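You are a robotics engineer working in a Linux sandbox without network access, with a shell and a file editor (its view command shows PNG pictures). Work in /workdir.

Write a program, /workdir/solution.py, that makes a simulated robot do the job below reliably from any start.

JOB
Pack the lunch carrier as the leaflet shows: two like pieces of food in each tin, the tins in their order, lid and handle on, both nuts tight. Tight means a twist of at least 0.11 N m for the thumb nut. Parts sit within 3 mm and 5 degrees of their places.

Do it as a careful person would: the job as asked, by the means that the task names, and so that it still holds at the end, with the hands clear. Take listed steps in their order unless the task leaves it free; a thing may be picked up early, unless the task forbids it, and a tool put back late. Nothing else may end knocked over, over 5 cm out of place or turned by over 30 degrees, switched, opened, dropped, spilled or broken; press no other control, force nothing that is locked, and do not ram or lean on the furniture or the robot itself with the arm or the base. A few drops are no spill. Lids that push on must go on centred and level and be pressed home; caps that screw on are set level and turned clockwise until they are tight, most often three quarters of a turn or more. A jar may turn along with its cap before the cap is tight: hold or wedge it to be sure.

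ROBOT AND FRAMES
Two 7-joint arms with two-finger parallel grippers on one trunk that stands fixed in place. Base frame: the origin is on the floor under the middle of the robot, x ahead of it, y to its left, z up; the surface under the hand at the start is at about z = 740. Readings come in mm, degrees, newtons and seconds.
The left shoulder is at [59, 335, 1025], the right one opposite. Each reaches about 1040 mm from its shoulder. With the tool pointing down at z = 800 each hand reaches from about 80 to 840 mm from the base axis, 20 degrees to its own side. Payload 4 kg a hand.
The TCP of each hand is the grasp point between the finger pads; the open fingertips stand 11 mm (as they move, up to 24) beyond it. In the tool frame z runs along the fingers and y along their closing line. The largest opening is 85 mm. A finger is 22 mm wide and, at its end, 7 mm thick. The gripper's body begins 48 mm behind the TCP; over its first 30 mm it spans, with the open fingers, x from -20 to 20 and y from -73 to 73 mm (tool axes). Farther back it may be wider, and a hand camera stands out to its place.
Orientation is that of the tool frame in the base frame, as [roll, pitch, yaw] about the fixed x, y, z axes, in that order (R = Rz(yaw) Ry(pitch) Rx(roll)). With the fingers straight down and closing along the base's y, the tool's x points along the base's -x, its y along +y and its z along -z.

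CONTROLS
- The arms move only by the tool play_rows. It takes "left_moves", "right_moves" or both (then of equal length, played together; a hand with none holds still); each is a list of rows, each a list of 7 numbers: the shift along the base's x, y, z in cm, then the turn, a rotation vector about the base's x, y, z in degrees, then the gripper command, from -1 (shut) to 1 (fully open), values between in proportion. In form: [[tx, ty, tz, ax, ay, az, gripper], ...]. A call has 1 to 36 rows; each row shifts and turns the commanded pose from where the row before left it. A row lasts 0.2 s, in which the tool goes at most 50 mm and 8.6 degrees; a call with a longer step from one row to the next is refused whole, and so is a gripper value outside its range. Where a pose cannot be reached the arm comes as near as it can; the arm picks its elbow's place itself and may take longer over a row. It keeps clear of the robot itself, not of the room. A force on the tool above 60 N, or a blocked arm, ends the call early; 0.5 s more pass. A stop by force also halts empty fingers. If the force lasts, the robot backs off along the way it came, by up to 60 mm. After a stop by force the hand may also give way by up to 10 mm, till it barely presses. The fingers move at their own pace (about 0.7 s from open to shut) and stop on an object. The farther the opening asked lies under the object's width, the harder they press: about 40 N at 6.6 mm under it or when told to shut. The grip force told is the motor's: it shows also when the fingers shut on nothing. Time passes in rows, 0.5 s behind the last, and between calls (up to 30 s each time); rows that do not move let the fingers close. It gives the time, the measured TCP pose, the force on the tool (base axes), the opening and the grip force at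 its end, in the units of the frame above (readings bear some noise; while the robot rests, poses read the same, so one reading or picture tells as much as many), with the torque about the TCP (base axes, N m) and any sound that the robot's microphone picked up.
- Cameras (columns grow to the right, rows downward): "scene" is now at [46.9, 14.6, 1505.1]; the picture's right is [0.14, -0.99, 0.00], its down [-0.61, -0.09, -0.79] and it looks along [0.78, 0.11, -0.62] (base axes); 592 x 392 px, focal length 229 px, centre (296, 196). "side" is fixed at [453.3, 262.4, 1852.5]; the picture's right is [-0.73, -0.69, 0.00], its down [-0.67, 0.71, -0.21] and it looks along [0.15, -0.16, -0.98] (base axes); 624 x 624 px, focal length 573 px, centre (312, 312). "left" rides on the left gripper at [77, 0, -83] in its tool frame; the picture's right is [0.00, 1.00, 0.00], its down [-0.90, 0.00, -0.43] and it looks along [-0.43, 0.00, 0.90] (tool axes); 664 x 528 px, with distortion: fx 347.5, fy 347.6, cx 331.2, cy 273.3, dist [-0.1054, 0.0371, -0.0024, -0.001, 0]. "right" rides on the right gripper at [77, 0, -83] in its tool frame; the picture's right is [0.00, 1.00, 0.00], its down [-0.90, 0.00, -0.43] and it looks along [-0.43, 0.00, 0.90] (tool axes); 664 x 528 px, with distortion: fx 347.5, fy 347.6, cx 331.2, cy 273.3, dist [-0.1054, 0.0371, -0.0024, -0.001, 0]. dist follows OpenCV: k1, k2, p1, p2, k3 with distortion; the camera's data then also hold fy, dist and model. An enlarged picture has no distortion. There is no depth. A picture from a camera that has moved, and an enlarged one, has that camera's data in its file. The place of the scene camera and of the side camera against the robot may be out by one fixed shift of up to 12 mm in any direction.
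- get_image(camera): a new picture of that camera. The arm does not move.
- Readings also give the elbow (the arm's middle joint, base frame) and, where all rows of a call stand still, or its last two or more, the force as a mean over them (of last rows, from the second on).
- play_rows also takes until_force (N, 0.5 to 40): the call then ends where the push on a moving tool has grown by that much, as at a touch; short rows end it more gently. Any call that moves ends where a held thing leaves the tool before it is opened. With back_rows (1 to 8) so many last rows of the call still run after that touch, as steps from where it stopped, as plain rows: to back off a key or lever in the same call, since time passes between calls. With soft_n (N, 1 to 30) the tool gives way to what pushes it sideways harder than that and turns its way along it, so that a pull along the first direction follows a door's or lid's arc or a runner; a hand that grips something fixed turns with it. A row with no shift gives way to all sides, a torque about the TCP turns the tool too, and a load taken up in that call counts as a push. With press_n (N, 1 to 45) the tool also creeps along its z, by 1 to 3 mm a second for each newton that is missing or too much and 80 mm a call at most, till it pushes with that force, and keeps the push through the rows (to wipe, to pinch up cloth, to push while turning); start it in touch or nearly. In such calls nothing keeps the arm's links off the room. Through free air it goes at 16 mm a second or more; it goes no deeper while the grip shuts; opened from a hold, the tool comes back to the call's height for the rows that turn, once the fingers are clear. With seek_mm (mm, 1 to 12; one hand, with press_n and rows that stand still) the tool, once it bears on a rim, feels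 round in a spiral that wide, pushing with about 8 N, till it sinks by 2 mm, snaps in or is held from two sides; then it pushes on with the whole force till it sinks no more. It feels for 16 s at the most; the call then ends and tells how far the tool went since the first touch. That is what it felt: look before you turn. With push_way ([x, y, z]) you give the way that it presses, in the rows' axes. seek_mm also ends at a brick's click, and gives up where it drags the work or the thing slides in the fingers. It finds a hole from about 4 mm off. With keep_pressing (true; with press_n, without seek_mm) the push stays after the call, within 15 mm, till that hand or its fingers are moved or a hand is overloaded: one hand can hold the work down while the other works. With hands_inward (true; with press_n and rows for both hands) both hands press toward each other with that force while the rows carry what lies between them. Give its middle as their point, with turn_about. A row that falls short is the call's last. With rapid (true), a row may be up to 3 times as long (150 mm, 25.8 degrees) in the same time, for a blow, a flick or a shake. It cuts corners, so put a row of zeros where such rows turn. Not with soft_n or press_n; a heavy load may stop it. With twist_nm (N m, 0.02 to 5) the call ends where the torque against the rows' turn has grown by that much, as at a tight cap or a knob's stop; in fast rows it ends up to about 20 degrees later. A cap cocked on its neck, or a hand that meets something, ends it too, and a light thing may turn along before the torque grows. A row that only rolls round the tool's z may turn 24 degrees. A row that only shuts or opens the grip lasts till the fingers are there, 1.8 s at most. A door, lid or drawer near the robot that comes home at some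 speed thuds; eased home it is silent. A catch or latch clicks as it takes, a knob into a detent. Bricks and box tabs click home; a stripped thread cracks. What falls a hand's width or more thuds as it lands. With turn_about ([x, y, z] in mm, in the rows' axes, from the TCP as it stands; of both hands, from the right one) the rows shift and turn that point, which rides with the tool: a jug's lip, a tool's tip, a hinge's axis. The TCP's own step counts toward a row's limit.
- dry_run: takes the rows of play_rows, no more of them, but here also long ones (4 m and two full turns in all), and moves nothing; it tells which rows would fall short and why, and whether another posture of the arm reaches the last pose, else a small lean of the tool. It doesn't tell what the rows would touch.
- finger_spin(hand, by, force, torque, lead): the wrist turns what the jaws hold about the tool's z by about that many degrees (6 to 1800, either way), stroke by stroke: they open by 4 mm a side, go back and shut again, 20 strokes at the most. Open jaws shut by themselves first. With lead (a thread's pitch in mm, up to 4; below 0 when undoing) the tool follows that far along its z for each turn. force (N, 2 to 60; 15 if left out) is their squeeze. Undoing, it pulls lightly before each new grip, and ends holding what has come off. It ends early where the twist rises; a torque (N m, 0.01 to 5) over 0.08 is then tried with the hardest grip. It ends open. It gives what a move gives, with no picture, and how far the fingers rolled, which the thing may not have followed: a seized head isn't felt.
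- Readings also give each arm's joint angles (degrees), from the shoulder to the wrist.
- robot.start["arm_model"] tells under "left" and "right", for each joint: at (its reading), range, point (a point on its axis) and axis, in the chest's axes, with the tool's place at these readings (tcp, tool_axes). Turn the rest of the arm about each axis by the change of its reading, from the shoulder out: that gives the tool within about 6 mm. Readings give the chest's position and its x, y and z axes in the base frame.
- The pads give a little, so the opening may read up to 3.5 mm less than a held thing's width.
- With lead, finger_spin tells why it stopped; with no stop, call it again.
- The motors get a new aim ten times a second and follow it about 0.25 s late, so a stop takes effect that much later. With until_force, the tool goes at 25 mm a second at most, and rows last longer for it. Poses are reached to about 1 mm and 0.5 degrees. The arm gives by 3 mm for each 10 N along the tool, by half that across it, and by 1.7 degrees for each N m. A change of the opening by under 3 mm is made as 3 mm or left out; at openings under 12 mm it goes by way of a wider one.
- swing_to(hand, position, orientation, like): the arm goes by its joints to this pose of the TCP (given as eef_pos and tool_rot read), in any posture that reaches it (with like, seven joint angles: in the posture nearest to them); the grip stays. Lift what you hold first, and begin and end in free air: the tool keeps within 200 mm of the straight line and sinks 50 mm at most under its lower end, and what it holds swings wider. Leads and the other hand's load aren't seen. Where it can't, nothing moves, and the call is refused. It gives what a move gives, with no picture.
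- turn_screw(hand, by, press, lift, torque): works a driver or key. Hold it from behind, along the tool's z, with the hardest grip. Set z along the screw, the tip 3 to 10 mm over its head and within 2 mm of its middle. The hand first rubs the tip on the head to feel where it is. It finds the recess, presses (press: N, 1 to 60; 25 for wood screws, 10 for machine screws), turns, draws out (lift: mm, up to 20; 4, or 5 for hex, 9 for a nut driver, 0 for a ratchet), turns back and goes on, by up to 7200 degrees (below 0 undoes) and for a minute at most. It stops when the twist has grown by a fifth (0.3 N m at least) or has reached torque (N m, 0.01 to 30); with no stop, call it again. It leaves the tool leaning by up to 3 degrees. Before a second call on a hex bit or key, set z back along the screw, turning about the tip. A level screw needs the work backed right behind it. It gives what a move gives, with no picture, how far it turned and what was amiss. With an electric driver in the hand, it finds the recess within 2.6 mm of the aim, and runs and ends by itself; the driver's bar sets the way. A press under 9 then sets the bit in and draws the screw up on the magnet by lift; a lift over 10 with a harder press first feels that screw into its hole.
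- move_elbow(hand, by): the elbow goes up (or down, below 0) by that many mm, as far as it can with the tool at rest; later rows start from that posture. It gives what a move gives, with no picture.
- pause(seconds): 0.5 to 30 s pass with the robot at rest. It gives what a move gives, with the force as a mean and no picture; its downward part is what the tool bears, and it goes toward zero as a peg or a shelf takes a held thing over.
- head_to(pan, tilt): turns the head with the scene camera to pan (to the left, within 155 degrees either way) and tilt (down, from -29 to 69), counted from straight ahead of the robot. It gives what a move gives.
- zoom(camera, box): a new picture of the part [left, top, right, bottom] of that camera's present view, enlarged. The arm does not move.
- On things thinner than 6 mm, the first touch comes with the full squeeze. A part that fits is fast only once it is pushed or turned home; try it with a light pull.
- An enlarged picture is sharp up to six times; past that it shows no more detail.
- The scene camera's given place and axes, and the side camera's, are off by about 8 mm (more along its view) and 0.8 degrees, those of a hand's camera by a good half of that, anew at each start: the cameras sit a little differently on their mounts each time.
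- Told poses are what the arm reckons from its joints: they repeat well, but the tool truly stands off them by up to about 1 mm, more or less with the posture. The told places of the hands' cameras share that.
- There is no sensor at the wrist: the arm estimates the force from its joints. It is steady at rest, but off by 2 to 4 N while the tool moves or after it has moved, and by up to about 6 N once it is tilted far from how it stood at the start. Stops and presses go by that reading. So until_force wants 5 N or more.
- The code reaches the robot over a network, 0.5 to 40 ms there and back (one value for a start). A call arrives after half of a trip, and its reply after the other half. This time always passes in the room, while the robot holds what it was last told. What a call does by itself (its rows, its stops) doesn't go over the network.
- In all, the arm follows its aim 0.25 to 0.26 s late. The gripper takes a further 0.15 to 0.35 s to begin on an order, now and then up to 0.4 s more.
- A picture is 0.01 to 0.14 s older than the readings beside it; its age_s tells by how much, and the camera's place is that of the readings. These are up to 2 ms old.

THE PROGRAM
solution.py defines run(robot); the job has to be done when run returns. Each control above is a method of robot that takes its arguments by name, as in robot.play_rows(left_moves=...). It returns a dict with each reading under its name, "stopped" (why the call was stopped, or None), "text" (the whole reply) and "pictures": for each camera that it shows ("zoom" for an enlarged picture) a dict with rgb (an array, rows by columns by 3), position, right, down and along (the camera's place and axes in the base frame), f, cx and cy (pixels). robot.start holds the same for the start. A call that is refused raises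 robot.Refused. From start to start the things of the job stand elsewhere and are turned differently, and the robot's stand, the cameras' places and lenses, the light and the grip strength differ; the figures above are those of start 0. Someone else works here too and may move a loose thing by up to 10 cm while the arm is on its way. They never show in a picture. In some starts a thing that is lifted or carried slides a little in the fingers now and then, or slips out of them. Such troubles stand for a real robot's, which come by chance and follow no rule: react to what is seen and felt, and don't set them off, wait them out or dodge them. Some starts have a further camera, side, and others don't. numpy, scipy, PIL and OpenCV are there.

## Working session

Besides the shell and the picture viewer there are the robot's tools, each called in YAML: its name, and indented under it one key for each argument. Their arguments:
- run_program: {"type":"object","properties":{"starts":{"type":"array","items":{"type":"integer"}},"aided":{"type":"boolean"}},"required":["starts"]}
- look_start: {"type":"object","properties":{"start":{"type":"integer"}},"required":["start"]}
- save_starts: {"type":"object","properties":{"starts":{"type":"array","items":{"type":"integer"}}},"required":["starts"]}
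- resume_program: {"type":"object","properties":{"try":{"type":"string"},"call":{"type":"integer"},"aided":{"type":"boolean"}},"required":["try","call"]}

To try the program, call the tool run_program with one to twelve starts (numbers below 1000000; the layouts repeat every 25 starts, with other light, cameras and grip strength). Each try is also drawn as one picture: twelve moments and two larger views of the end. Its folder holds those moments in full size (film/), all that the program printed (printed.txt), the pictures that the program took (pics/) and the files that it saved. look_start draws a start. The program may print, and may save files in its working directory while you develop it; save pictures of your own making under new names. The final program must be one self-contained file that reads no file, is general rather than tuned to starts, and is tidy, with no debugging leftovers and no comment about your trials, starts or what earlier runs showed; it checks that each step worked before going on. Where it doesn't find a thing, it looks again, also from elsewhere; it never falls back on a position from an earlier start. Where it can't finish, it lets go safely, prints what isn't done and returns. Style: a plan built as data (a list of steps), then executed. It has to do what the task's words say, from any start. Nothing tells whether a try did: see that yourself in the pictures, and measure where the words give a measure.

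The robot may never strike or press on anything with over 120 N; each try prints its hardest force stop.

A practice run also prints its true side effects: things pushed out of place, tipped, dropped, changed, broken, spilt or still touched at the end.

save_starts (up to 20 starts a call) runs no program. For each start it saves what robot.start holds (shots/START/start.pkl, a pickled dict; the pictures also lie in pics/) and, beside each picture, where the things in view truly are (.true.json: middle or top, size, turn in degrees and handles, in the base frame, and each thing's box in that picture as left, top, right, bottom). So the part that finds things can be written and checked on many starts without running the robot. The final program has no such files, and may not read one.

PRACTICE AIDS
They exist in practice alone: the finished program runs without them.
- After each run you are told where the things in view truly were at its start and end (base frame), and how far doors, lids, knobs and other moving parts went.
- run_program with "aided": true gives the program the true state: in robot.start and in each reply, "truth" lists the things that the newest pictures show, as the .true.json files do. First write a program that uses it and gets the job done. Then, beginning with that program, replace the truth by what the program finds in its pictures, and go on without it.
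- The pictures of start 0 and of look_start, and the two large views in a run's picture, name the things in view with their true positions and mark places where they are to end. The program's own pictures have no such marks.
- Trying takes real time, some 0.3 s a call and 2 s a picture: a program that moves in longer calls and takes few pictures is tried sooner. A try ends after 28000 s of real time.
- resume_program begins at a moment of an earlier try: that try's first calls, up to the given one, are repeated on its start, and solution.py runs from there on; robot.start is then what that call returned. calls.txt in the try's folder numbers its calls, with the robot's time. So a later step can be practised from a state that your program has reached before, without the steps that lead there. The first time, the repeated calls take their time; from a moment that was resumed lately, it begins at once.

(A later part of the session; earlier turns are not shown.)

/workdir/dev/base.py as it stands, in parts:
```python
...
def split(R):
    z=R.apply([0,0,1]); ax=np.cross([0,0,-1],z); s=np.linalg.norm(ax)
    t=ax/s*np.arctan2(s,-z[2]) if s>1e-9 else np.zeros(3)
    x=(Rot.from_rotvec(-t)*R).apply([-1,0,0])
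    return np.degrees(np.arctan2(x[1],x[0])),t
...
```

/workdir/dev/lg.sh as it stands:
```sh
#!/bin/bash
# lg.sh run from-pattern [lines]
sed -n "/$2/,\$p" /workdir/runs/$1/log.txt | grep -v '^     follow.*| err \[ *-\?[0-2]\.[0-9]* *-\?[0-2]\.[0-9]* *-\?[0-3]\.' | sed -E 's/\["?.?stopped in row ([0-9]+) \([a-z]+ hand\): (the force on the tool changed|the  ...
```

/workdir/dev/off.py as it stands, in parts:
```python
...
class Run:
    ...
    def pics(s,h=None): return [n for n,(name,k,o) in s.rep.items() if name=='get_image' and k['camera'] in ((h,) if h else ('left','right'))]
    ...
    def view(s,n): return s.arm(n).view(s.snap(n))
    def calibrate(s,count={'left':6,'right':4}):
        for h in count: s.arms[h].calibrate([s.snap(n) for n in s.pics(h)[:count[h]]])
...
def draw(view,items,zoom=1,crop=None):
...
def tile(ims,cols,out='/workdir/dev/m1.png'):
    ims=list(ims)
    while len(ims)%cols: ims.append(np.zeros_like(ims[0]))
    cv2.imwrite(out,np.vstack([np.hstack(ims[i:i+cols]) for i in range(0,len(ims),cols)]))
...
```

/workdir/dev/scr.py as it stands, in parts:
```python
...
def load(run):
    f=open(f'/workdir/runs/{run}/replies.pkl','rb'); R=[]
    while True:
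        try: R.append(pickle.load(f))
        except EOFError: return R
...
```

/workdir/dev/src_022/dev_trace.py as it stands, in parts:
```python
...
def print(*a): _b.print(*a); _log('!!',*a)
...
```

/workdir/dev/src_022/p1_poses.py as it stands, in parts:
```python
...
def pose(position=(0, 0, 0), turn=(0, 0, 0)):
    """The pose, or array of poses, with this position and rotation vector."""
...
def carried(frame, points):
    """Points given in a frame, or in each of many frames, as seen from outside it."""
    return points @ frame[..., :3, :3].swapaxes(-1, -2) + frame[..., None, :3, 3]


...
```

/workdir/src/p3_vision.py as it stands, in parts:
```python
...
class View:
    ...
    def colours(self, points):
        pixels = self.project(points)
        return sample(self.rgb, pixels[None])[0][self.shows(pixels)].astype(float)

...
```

```bash
cd /workdir; export OMP_NUM_THREADS=1; cat > dev/t19.py <<'E'
import sys; sys.path.insert(0,'dev')
from scr import load
R=load(sys.argv[1]); a,b=int(sys.argv[2]),int(sys.argv[3]); last=None
for n,name,k,o in R:
    if a<=n<=b and name=='get_image':
        s=' | '.join(f"{t['name'].split()[-1 if 'tin' not in t['name'] else 0][:6]} {t['centre'][0]:.0f},{t['centre'][1]:.0f},{t['centre'][2]:.0f} y{t['yaw']:.0f} t{t['tilt']}" for t in sorted(o.get('truth') or [],key=lambda t:t['name']) if any(w in t['name'] for w in sys.argv[4].split(',')))
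        if s!=last: print(n,s)
        last=s
E
python3 dev/t19.py 023_start4 215 325 frame,tin,lid | cut -c1-220; dev/lg.sh 023_start4 '== pack the lid' 26
```

```text
215 frame 574,250,813 y81 t0 | lid 786,40,754 y-98 t0 | green 573,249,767 y-99 t0 | red 574,249,807 y81 t0 | yellow 712,499,760 y-174 t0
224 frame 574,250,813 y81 t0 | lid 786,40,754 y-98 t0 | green 573,249,767 y-99 t0 | red 574,249,807 y81 t0 | yellow 712,499,785 y-175 t0
226 frame 574,250,813 y81 t0 | lid 786,40,754 y-98 t0 | green 573,249,767 y-99 t0 | red 574,249,807 y81 t0 | yellow 695,264,924 y81 t0
228 frame 574,250,813 y81 t0 | lid 786,40,754 y-98 t0 | green 573,249,767 y-99 t0 | red 574,249,807 y81 t0 | yellow 574,249,884 y81 t0
230 frame 574,250,813 y81 t0 | lid 786,40,754 y-98 t0 | green 573,249,767 y-99 t0 | red 574,249,807 y81 t0 | yellow 575,249,867 y82 t0
232 frame 574,250,813 y81 t0 | lid 786,40,754 y-98 t0 | green 573,249,767 y-99 t0 | red 574,249,807 y81 t0 | yellow 575,249,847 y81 t0
286 frame 574,250,813 y81 t0 | lid 786,41,779 y-98 t0 | green 573,249,767 y-99 t0 | red 574,249,807 y81 t0 | yellow 575,249,847 y81 t0
288 frame 574,250,813 y81 t0 | lid 470,174,918 y-92 t0 | green 573,249,767 y-99 t0 | red 574,249,807 y81 t0 | yellow 575,249,847 y81 t0
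290 frame 574,250,813 y81 t0 | lid 574,249,888 y-91 t0 | green 573,249,767 y-99 t0 | red 574,249,807 y81 t0 | yellow 575,249,847 y81 t0
292 frame 574,250,813 y81 t0 | lid 575,248,875 y-92 t0 | green 573,249,767 y-99 t0 | red 574,249,807 y81 t0 | yellow 575,249,847 y81 t0
== pack the lid #277 t465.1 cpu29
 #278 l 466.4 n2 [ 590.7 247. 1000.5] [-179.6 0.1 -8.9] [1.1 1.8 2. ] g 49.6 0.1 
 #279 l 469.1 n11 [722.9 56.9 999.1] [179.9 -19.9 -14.7] [ 0.4 -0.2 1. ] g 49.6 0.2 
 #281 l 472.2 n12 [782.4 41.9 823.6] [180. -20. -15.3] [1.3 0.1 1.5] g 49.6 0.0 
 approach lid_sh v1 q0.98 [788.4 41.4 740. ] y165.0 t0.0 d[ 0.6 0.5 -0.2][ 0 0 0.] | err [2.4 1.4 0.5] yaw 83.0 ttilt 0
 approach lid_sh v2 q0.98 [788.4 41.2 740.1] y165.0 t0.0 d[-0.1 0.2 0.1][0 0 0.] | err [2.4 1.2 0.6] yaw 83.0 ttilt 0
 #283 l 475.3 n12 [783.1 43.9 778. ] [-180. -20. -14.7] [0.1 1.3 2.2] g 49.6 0.0 uf7 
 #284 l 476.8 n2 [783. 43.8 778.2] [-179.9 -20. -14.8] [0.2 1.3 2.2] g 22.9 22.9 
 #285 l 478.1 n4 [782.5 43.3 802.9] [180. -20. -14.7] [2.2 2.1 1. ] g 22.9 22.7 
 look lid_sh v1 q0.98 [788. 41.8 764.8] y165.0 t0.2 d[ 0.2 -0.1 0 ][0 -0.1 0 ] | err [2.1 0.8 0.3] yaw 83.0 ttilt 0
 look lid_sh v1 q0.98 [788. 41.8 764.8] y165.0 t0.2 d[ 0.2 -0.1 0 ][0 -0.1 0 ] | err [2.1 0.8 0.3] yaw 83.0 ttilt 0
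 #287 l 482.4 n17 [465.9 175.2 942.1] [-179.8 -20.3 -8.8] [1.3 1. 1.3] g 22.9 23.0 
 look lid_sh v1 q0.94 [471.8 174.3 903.8] y171.0 t0.4 d[ 0.2 -0.1 -0.2][ 0 0.1 0 ] | err [1.7 0.4 0.8] yaw 83.0 ttilt 0
 look lid_sh v1 q0.94 [471.8 174.3 903.8] y171.0 t0.4 d[ 0.2 -0.1 -0.2][0. 0.1 0 ] | err [1.7 0.4 0.8] yaw 83.0 ttilt 0
 #289 l 484.7 n8 [570.7 251.2 911.8] [180. -19.9 -7.7] [-0.8 0.6 0.2] g 22.9 23.3 
 look lid_sh v1 q0.90 [576.3 250.4 873.6] y172.1 t0.2 d[ 0.3 -0.1 -0.1][ 0 -0.1 0 ] | err [2.4 1.4 0.6] yaw 83.1 ttilt 0
 look lid_sh v1 q0.90 [576.3 250.4 873.6] y172.1 t0.2 d[ 0.3 -0.1 -0.1][ 0 -0.1 0 ] | err [2.4 1.4 0.6] yaw 83.1 ttilt 0
 aim shape v2 q0.68 [576.4 249.8 739.5] y81.8 t0.0 d[ 0.1 0 0 ][0 0 -0.1] | err [ 2.4 -0.2 -0.5] yaw 0.8 ttilt 0
 aim shape v2 q0.68 [576.3 249.8 739.5] y81.7 t0.0 d[0. 0 0.][0 0 0] | err [ 2.3 -0.2 -0.5] yaw 0.7 ttilt 0
 #291 l 487.2 n9 [571.1 250. 899.1] [-180. -20. -8.2] [-1.8 1.1 4.1] g 22.9 23.0 uf9 
 look lid_sh v1 q0.92 [576.8 249.2 860.9] y171.6 t0.1 d[ 0.3 -0.1 -0.1][ 0 -0.1 0 ] | err [1.8 1.2 0.4] yaw 83.6 ttilt 0
 look lid_sh v1 q0.92 [576.8 249.2 860.9] y171.6 t0.1 d[ 0.3 -0.1 -0.1][ 0 -0.1 0 ] | err [1.8 1.2 0.4] yaw 83.6 ttilt 0
 #293 l 489.1 n2 [571. 250. 899.1] [-180. -20. -8.2] [-1. 0.8 0.8] g 45.0 0.2 
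 #294 l 490.2 n3 [570.9 250.1 942.3] [-180. -20. -8.2] [-0.3 1.3 1.1] g 45.0 0.1 
 #296 l 492.2 n7 [521. 257.7 960.1] [-180. -20. -8.1] [0.2 0.4 2.2] g 45.0 0.0 
 inspect lid_sh v2 q0.95 [576.5 248.9 861.3] y171.6 t0.0 d[0.1 0.4 0.8][ 0 0. 0] | err [1.5 0.9 0.8] yaw 83.6 ttilt 0
```

```bash
cd /workdir; export OMP_NUM_THREADS=1; for r in 023_start2 023_start9 022_start0 022_start3; do echo == $r; grep -E '^==|aim <lambd|until_force.: 9|!!' runs/$r/log.txt | sed -n '/== pack the nut/,$p' | grep -vE 'tighten|run the|try the|take the|end' | sed -E 's/\[".*//; s/ +/ /g' | cut -c1-130| head -14; done
cat > dev/t20.py <<'E'
exec(open('/workdir/dev/off.py').read())
ims=[]
for d,ns in (('023_start9',(297,300)),('023_start2',(321,324))):
    r=Run(d); r.calibrate()
    ps=[n for n in r.pics() if ns[0]<=n<=ns[1]]; print(ps)
    for n in ps[-2:]:
        v=r.view(n); T=r.rep[n][2]['truth']; c=[t for t in T if 'frame' in t['name']][0]
        F=pose((c['centre'][0],c['centre'][1],740),(0,0,c['yaw']))
        tips=carried(F,np.array([[75,0,143],[-75,0,143]])); tip=tips[np.argmax(tips[:,1])]
        ims.append(draw(v,[],3,(tip,220)))
tile(ims,2)
E
python3 dev/t20.py
```

```text
== 023_start2
== pack the nut #311 t498.7 cpu29
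 aim <lambd v2 q0.55 [607.9 91.7 740. ] y67.6 t0.0 d[-0.2 -0. -0. ][ 0. -0. -0.] | err [-26.1 10.7 -11.5] yaw 63.6 ttilt 0
 #325 r 520.1 n8 [633.9 155.6 907.8] [179.7 -24.4 67.5] [-1.6 -0.3 6.7] Tz 0.09 g 23.1 19.4 j7 24.7 {'until_force': 9} 
== pack the nut #464 t683.0 cpu32
 aim <lambd v2 q0.52 [608. 94.2 740.2] y68.1 t0.0 d[-0.2 0.6 0. ][-0. -0. -0.] | err [-26. 12.2 -11.3] yaw 64.1 ttilt 0
 #478 l 706.5 n10 [574.5 20.3 907.6] [179.6 -23. 38.2] [-0.3 -0.5 2. ] Tz 0.37 g 23.1 16.4 j7 -34.0 {'until_force': 9} 
!! The lunch carrier is packed.
== 023_start9
== pack the nut #287 t467.3 cpu30
 aim <lambd v2 q-0.32 [573.1 187.3 740.5] y76.2 t0.0 d[0.3 0.2 0. ][-0. 0. 0.] | err [-26.9 5.3 -11. ] yaw -39.8 ttilt 0
 #301 l 492.1 n8 [591.1 265.5 913.5] [180. -22.1 -89. ] [-1.5 0.7 0.9] Tz 0.29 g 23.1 18.4 j7 72.9 {'until_force': 9} 
 aim <lambd v2 q0.41 [572.4 187.1 740.5] y76.2 t0.0 d[-0. 0.8 0. ][-0. -0. 0.] | err [-27.6 5.1 -11. ] yaw -39.8 ttilt 0
 #305 l 496.3 n9 [590.5 267. 909.1] [-179.9 -22.1 -89.1] [-1. 1.7 5.4] Tz -0.05 g 23.1 18.2 j7 73.1 {'until_force': 9} 
== pack the nut #456 t668.4 cpu34
 aim <lambd v2 q0.58 [573.5 187.7 739.7] y76.2 t0.0 d[0.1 0. 0. ][-0. 0. -0.] | err [-26.5 5.7 -11.8] yaw -39.8 ttilt 0
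 #470 l 690.6 n8 [549.5 109.5 915.9] [-179.9 -18.8 46. ] [0.2 0.7 1.5] Tz -0.08 g 23.1 18.5 j7 -30.2 {'until_force': 9} 
 aim <lambd v2 q-0.04 [574.2 188.4 740.1] y76.2 t0.0 d[-0.3 -0.6 -0. ][ 0. -0. 0.] | err [-25.8 6.4 -11.4] yaw -39.8 ttilt 0
 #474 l 694.2 n8 [550.9 111. 914.3] [179.8 -18.4 45.8] [-2.7 1.2 1.4] Tz -0.04 g 23.1 18.1 j7 -29.6 {'until_force': 9} 
 aim <lambd v2 q0.17 [573.8 188.3 740.4] y76.2 t0.0 d[-0.2 -0.2 0. ][ 0. -0. 0.] | err [-26.2 6.3 -11.1] yaw -39.8 ttilt 0
 #478 l 697.8 n8 [550.8 110.1 915.5] [-180. -19. 46.2] [-1.3 1.3 0.5] Tz -0.34 g 23.1 18.0 j7 -30.7 {'until_force': 9} 
 aim <lambd v2 q0.17 [573.8 188.3 740.6] y76.2 t0.0 d[-0.2 -0.3 0. ][ 0. -0. 0.] | err [-26.2 6.3 -10.9] yaw -39.8 ttilt 0
 #482 l 701.3 n8 [549.5 109.4 915.7] [179.6 -18.5 46.5] [0. 0. 1.3] Tz -0.17 g 23.1 17.4 j7 -30.7 {'until_force': 9} 
== 022_start0
== pack the nut #301 t524.9 cpu33
 aim <lambd v2 q0.45 [607.7 91.2 739.5] y68.3 t0.0 d[-0.6 0.3 0. ][-0. -0. 0.] | err [ 26.7 -10.8 -12. ] yaw 29.3 ttilt 0
!! pack the nut: the nut did not go in
== pack the nut #319 t553.0 cpu34
 aim <lambd v2 q0.57 [607.8 91.5 739.6] y68.8 t0.0 d[-0.2 0. 0. ][-0. -0. 0.] | err [-27.2 9.5 -11.9] yaw 68.8 ttilt 0
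== pack the nut #471 t742.9 cpu37
!! pack the nut: the left arm stopped in row 11 (left hand): the held thing left the tool; the commanded pose is now the measured 
== pack the nut #482 t760.5 cpu38
== pack the nut #484 t767.0 cpu38
== pack the nut #484 t767.0 cpu38
== 022_start3
== pack the nut #288 t505.1 cpu32
 aim <lambd v2 q0.64 [618.8 199.6 739.4] y68.6 t0.0 d[-0.1 0.6 0. ][-0. -0. 0.] | err [-26.2 9.6 -12.1] yaw 74.6 ttilt 0
== pack the nut #453 t734.4 cpu37
 aim <lambd v2 q0.64 [618.9 199.8 739.3] y68.6 t0.0 d[ 0.2 0.1 -0. ][-0. 0. -0.] | err [-26.1 9.8 -12.2] yaw 74.6 ttilt 0
[298, 300]
[322, 324]
```

View /workdir/dev/m1.png

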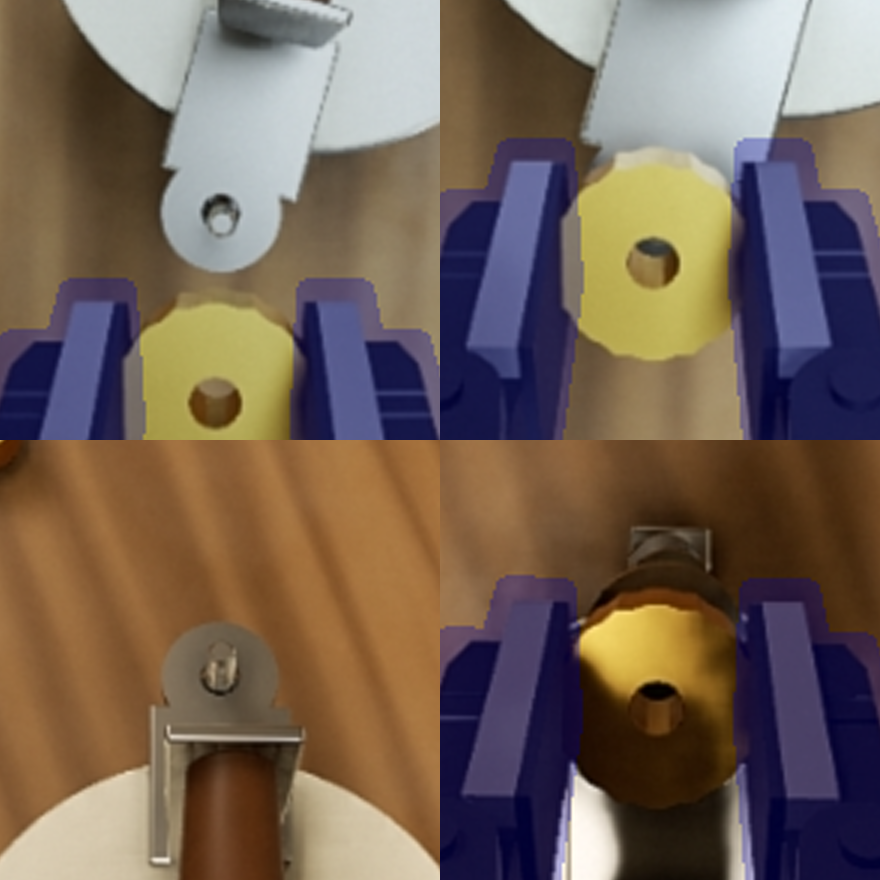

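```bash
cd /workdir; dev/lg.sh 023_start9 '== pack the nut #456' 52 | grep -v 'aim shape' | awk '!(/look/ && p) {print} {p=/look/}' | cut -c1-150
```

```text
== pack the nut #456 t668.4 cpu34
 #457 l 670.0 n5 [ 589.4 262. 1000.1] [179.9 -0.3 -62.9] [-1.2 0 0. ] g 33.6 0.1 
 #458 l 673.8 n14 [ 747.3 238.1 1000.1] [180. -22. 0.2] [-1.1 -0.5 0.5] g 42.4 0.0 
 #460 l 676.7 n12 [814.5 238.8 812.7] [180. -22. 0.2] [-1.1 0.7 0.4] g 42.4 0.0 
 approach nut_sh v1 q0.88 [820.9 239.7 740. ] y180.0 t0.0 d[0 -0.6 0 ][ 0 0 0] | err [-0.1 -0.3 0 ] yaw 16.0 ttilt 0
 approach nut_sh v2 q0.91 [820.9 239.6 740. ] y180.0 t0.0 d[0. 0.1 0 ][0 0 0] | err [-0.1 -0.4 0 ] yaw 16.0 ttilt 0
 #462 l 679.6 n12 [814.8 240.2 767.8] [180. -22. -0.3] [1.1 0 1.5] g 42.4 0.0 uf7 
 #463 l 681.4 n2 [814.4 240.2 768.6] [180. -22. -0.3] [0.8 0.7 1.1] g 23.1 17.8 
 #464 l 682.6 n4 [814.2 240.3 793.3] [180. -22. -0.3] [-0.4 0.6 -0.5] g 23.1 18.1 
 look nut_sh v1 q0.72 [821.7 240.2 764.7] y179.9 t0.2 d[-0.9 0 0. ][0 -0.2 0 ] | err [-0.3 -0.8 -0.3] yaw 22.9 ttilt 0
 #466 l 686.8 n18 [534.8 94. 975.3] [179.9 -18.8 46. ] [ 0.5 0.9 -1.3] g 23.1 18.0 
 look nut_sh v1 q0.65 [540.7 99.9 951.1] y-133.8 t0.3 d[ 0.2 0.1 -0.4][0 0.2 0 ] | err [1.7 0.9 5.1] yaw 23.2 ttilt 3
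 #468 l 688.8 n7 [550.4 110. 916.6] [-179.9 -18.5 45.9] [-0.6 0.6 0.9] g 23.1 17.6 
 look nut_sh v1 q0.60 [556.2 115.8 892.4] y-133.8 t0.2 d[ 0.2 0.1 -0.3][0 0.2 0 ] | err [1.2 0.9 4.4] yaw 23.2 ttilt 4
 aim <lambd v2 q0.58 [573.5 187.7 739.7] y76.2 t0.0 d[0.1 0 0. ][0 0 0] | err [-26.5 5.7 -11.8] yaw -39.8 ttilt 0
 #470 l 690.6 n8 [549.5 109.5 915.9] [-179.9 -18.8 46. ] [0.2 0.7 1.5] g 23.1 18.5 uf9 STOP6 the force on the tool changed
 look nut_sh v1 q0.59 [555.3 115.4 891.8] y-133.7 t0.2 d[ 0.3 0.1 -0.3][0 0.2 0 ] | err [1.3 1.4 4.8] yaw 22.3 ttilt 3
 #472 l 692.3 n6 [550.2 108.6 916.4] [-179.9 -18.8 46. ] [ 0.3 1.5 -0.5] g 23.1 18.2 
 look nut_sh v1 q0.62 [556.1 114.6 892.3] y-133.7 t0.1 d[ 0.2 0.1 -0.2][0 0.2 0 ] | err [1.1 1.5 5.3] yaw 22.3 ttilt 3
 aim <lambd v2 q-0.04 [574.2 188.4 740.1] y76.2 t0.0 d[-0.3 -0.6 0 ][ 0 0 0.] | err [-25.8 6.4 -11.4] yaw -39.8 ttilt 0
 #474 l 694.2 n8 [550.9 111. 914.3] [179.8 -18.4 45.8] [-2.7 1.2 1.4] g 23.1 18.1 uf9 STOP6 the force on the tool changed
 look nut_sh v1 q0.55 [556.7 116.7 890.1] y-134.0 t0.3 d[ 0.3 0.1 -0.3][0 0.2 0 ] | err [1.7 0.8 5.1] yaw 23.0 ttilt 3
 #476 l 696.0 n6 [550. 108.6 917.4] [-179.8 -18.5 45.6] [-1. 0 0.] g 23.1 17.5 
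 look nut_sh v1 q0.62 [555.8 114.5 893.3] y-134.1 t0.2 d[ 0.2 0.1 -0.2][0 0.2 0 ] | err [1.8 1.5 4.3] yaw 22.9 ttilt 3
 aim <lambd v2 q0.17 [573.8 188.3 740.4] y76.2 t0.0 d[-0.2 -0.2 0 ][ 0 0 0.] | err [-26.2 6.3 -11.1] yaw -39.8 ttilt 0
 #478 l 697.8 n8 [550.8 110.1 915.5] [-180. -19. 46.2] [-1.3 1.3 0.5] g 23.1 18.0 uf9 STOP6 the force on the tool changed
 look nut_sh v1 q0.57 [556.6 116. 891.4] y-133.6 t0.3 d[ 0.3 0.1 -0.3][0 0.2 0 ] | err [1.6 1. 4.4] yaw 22.4 ttilt 3
 #480 l 699.5 n6 [550.1 109.7 917.7] [-179.9 -18.5 45.6] [1. 0.3 0.5] g 23.1 18.1 
 look nut_sh v1 q0.59 [555.8 115.5 893.6] y-134.1 t0.2 d[ 0.3 0.1 -0.2][0 0.2 0 ] | err [0.9 1.5 4.6] yaw 22.9 ttilt 3
 aim <lambd v2 q0.17 [573.8 188.3 740.6] y76.2 t0.0 d[-0.2 -0.3 0 ][ 0 0 0.] | err [-26.2 6.3 -10.9] yaw -39.8 ttilt 0
 #482 l 701.3 n8 [549.5 109.4 915.7] [179.6 -18.5 46.5] [0. 0 1.3] g 23.1 17.4 uf9 STOP5 the force on the tool changed
 look nut_sh v1 q0.63 [555.3 115.1 891.5] y-133.4 t0.4 d[ 0.3 0.1 -0.3][0 0.2 0 ] | err [1.3 1.2 4.5] yaw 22.6 ttilt 3
 #484 l 703.0 n6 [550. 108.9 918. ] [-179.9 -18.7 45.8] [-0.7 0.1 -0.3] g 23.1 17.8 
 look nut_sh v1 q0.60 [555.8 114.8 893.9] y-133.9 t0.1 d[ 0.3 0.1 -0.3][0 0.2 0 ] | err [1.8 0.8 4.9] yaw 23.1 ttilt 3
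 aim <lambd v2 q0.12 [573.9 188.3 740.6] y76.2 t0.0 d[-0.2 -0.3 0 ][ 0 0 0.] | err [-26.1 6.3 -10.9] yaw -39.8 ttilt 0
 #486 l 704.7 n8 [551.5 108.6 915.5] [-179.9 -18.7 45.8] [-0.4 0 1.8] g 23.1 17.7 uf9 STOP5 the force on the tool changed
```

```bash
cd /workdir; export OMP_NUM_THREADS=1; for r in 023_start2 023_start9; do python3 dev/t12.py $r 1800 | cut -c1-150 | awk 'NF>9 || NR%2' | head -34; echo; done; grep -h 'gauge nut' runs/023_start9/log.txt | tail -42 | awk 'NR%2' | sed -E 's/.*q([0-9.]+) \[[^]]* ([0-9.]+) ?\].*/\2/' | tr '\n' ' '; cat runs/023_start9/*.txt | grep -iE 'side effect|turned|twist' | grep -v '#' | head
```

```text
684 [1866, 2222] [876.0, 875.0] -113.0 [1.5 0.5]  c24.9 T80/24.9
691 [1946, 2220] [875.0, 875.0] -113.0 [1.5 1. ]  c24.9 T80/24.9
697 [2025, 2214] [875.0, 875.0] -113.0 [2.5 1.5]  c24.0 T81/23.1
704 [2110, 2201] [875.0, 875.0] -113.0 [2.5 1. ]  c24.3 T80/23.1
714 [2160, 2201] [875.0, 875.0] -113.0 [2.5 1. ]  c24.0 T43/24.0! T5/24.0! T3/24.3!
731 [2161, 2201] [875.0, 875.0] -113.0 [2.5 1. ]  c24.9 T28/24.0! T3/24.3! T2/24.3!

701 [1810, 2244] [875.0, 876.0] -105.0 [ 1.5 -1. ]  c24.8 T7/24.8! T73/23.1
708 [1893, 2242] [875.0, 876.0] -105.0 [ 1.5 -1. ]  c24.4 T15/23.9! T66/23.9
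714 [1974, 2241] [875.0, 875.0] -105.0 [ 1.5 -1. ]  c24.8 T81/24.8
722 [2038, 2238] [875.0, 875.0] -105.0 [2.5 0. ]  c24.8 T5/24.8! T74/23.1
724 [2039, 2237] [875.0, 875.0] -105.0 [3. 0.] 
730 [2125, 2229] [875.0, 875.0] -105.0 [4.5 0. ]  c23.1 T49/23.1! T5/23.1! T26/23.1
741 [2162, 2229] [875.0, 875.0] -105.0 [4.5 0. ]  c24.4 T24/23.9! T38/23.1! T5/23.1! T6/23.1!
759 [2161, 2229] [875.0, 875.0] -105.0 [5. 0.]  c23.1 T3/23.1! T1/23.1! T3/23.5!

877.3 877.2 876.7 876.8 876.3 876.1 875.9 875.7 875.4 875.4 875.1 877.1 876.5 876.3 876.1 876. 875.5 875.2 875.2 873.5 874.9 
```

```bash
cd /workdir; export OMP_NUM_THREADS=1; python3 - <<'E'
import pickle,numpy as np
C=pickle.load(open('dev/colours.pkl','rb'))
print(type(C), (list(C.keys()) if isinstance(C,dict) else C[:2]))
np.set_printoptions(precision=2,suppress=True)
if isinstance(C,dict):
  for k,v in C.items():
    a=np.array([x[-3:] if not isinstance(x[0],np.ndarray) else x[0] for x in v],float); r,g,b=a.T
    q=lambda x:np.percentile(x,[0,1,10,50,90,99,100])
    print(k,len(a),'g/r',q(g/r),'leaf',q(g/r-r/900),'b/g',q(b/g),'r',q(r))
E
cat dev/t6.py; cat dev/t4.py
```

```text
<class 'list'> [(0, 'right', 'vine leaf', np.float64(122.5), np.float64(138.5), np.float64(83.5), np.float64(437.6153484593857)), (0, 'right', 'vine leaf', np.float64(110.5), np.float64(129.0), np.float64(69.5), np.float64(490.31934833519864))]
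from off import *
for d in sorted(glob.glob('/workdir/runs/020_start*')):
    r=Run(d); r.calibrate(); vs=[r.view(n) for n in r.pics()]; L=r.layout(); t0=time.time()
    b=Bench(); miss=b.take_stock(vs); out=[]
    for t in b.others():
        tr=[x for x in L if t.name in x['name']]; e=min(norm(place_of(t.frame)[:2]-x['centre'][:2]) for x in tr); out.append(f'{e:.0f}')
    pl=[x for x in L if 'platter' in x['name']][0]
    print(r.start,miss,' '.join(out),'platter',b.platter[:,:2].mean(0)-pl['centre'][:2],norm(b.platter[0]-b.platter[29]).round(),norm(b.platter[30]-b.platter[59]).round(),[round(enamel_green(vs,t.frame),2) for t in b.parts[:3] if t.frame is not None],round(time.time()-t0,1))
from off import *
def layout(st):
    out={}
    for f in glob.glob(f'/workdir/shots/{st}/pics/*.true.json'):
        for t in json.load(open(f))['things']: out[t['name'],tuple(t['centre'])]=t
    return list(out.values())
KN={'frame':FRAME,' tin':TIN,'lid':LID,'handle':HANDLE,'nut':NUT,'vine':VINE_LEAF,'kibbeh':KIBBEH,'biscuit':BISCUIT}
def bench_of(L):
    b=Bench(); b.things=[]
    for nm,k in KN.items():
        for t in L:
            if nm in t['name']: b.things.append(Thing(t['name'] if k is TIN else k.name,k,pose((*t['centre'][:2],t['foot_top_z'][0]),(0,0,t['yaw']))))
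    b.carrier,*b.parts=b.things
    t=[t for t in L if 'platter' in t['name']][0]; c=np.array([[125,80],[-125,80],[-125,-80],[125,-80]])
    rim=np.vstack([np.linspace(a,b_,30) for a,b_ in zip(c,np.roll(c,1,0))]); b.platter=carried(pose((*t['centre'][:2],752),(0,0,t['yaw'])),np.c_[rim,0*rim[:,0]])
    return b
def simulate(b,tag):
    arms=[Arm(None,'left'),Arm(None,'right')]; out=[]
    def go(th,seat=None,goal=None):
        g=b.carrier.frame@seat if goal is None else goal
        c,arm,grip,tool=choose_grasp(arms,b,th,g); d=way_down(arm,b,th,grip,g)[1]
        out.append(f'{th.name[:3]}:{arm.side[0]}{tilt_of(tool):.0f}/{tilt_of(d):.0f}({c:.0f})' if c>14 else arm.side[0]); th.frame=g
        if goal is None: b.seats[th]=seat
        for a in arms: a.is_parked=a is not arm
    get=lambda n:[t for t in b.loose if t.name==n][0]
    for i,(col,fd) in enumerate((('green','vine leaf'),('red','kibbeh'),('yellow','biscuit'))):
        tin=get(col+' tin'); go(tin,pose((0,0,7+40*i)))
        if i==0:
          for it in range(1):
            s=work_spot(b,*arms); here=b.carrier.frame
            if apart(s,here)<1 and abs(wrap(yaw_of(s)-yaw_of(here),180))<1: break
            for nut in [t for t in b.loose if t.kind is NUT]:
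                if is_in_the_way([nut.frame],here,s)[0]: go(nut,goal=place_aside(b,nut,s,arms[0]))
            path=slide_path(here,s,25); c,arm,grip,tool=choose_slide(arms,b,tin,s); tools=slide_tools(arm,b,tool,s)
            out.append(f'slide {apart(s,here):.0f}/{wrap(yaw_of(s)-yaw_of(here),180):.0f}->{place_of(s)[:2].astype(int)} {arm.side[0]}{tilt_of(tools[0]) if len(tools) else -1:.0f} n{len(tools)}({c:.0f}) room{carrier_room(path,b.obstacles(but=[b.carrier,*b.seats])).min():.0f}/{carrier_room(s,b.obstacles(but=[b.carrier,*b.seats])):.0f}')
            if len(tools): b.note(b.carrier,path[len(tools)-1])
        for s in SIDES: go(get(fd),pose((0,29*s,11+40*i)))
    go(get('lid'),pose((0,0,121))); go(get('handle'),pose((0,0,131)))
    for s in SIDES: go(get('nut'),pose((75*s,0,141)))
    print(tag,' '.join(out))
if __name__=='__main__':
  for st in range(25):
    t=time.time()
    try: simulate(bench_of(layout(st)),st)
    except (Trouble,IndexError) as e: print(st,'TROUBLE',repr(e))
  print(time.time()-t)
```

```bash
cd /workdir; export OMP_NUM_THREADS=1; python3 - <<'E'
import pickle,numpy as np
C=pickle.load(open('dev/colours.pkl','rb'))
np.set_printoptions(precision=2,suppress=True,linewidth=200)
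for k in sorted({c[2] for c in C}):
    a=np.array([c[3:6] for c in C if c[2]==k and c[6]>330],float); r,g,b=a.T
    q=lambda x:np.percentile(x,[0,2,50,98,100])
    print(k,len(a),'g/r',q(g/r),'leaf',q(g/r-r/900),'b/g',q(b/g),'r',q(r))
E
```

```text
biscuit 1500 g/r [0.79 0.87 0.93 1.   1.01] leaf [0.58 0.61 0.67 0.74 0.79] b/g [0.58 0.68 0.79 0.86 0.95] r [141.5 181.  226.5 256.  256. ]
kibbeh 1491 g/r [0.43 0.48 0.52 0.56 0.66] leaf [0.31 0.32 0.37 0.43 0.49] b/g [0.36 0.51 0.61 0.68 0.73] r [ 64.5  87.5 131.5 180.6 198. ]
nut 1738 g/r [0.7  0.74 0.87 1.   1.04] leaf [0.5  0.54 0.63 0.74 0.8 ] b/g [0.32 0.35 0.47 0.92 1.  ] r [137.  157.5 221.5 256.  256. ]
vine leaf 1251 g/r [0.55 0.98 1.07 1.17 1.28] leaf [0.41 0.81 0.93 1.06 1.22] b/g [0.5  0.53 0.63 0.79 0.83] r [ 57.   80.5 124.5 173.  194.5]
```

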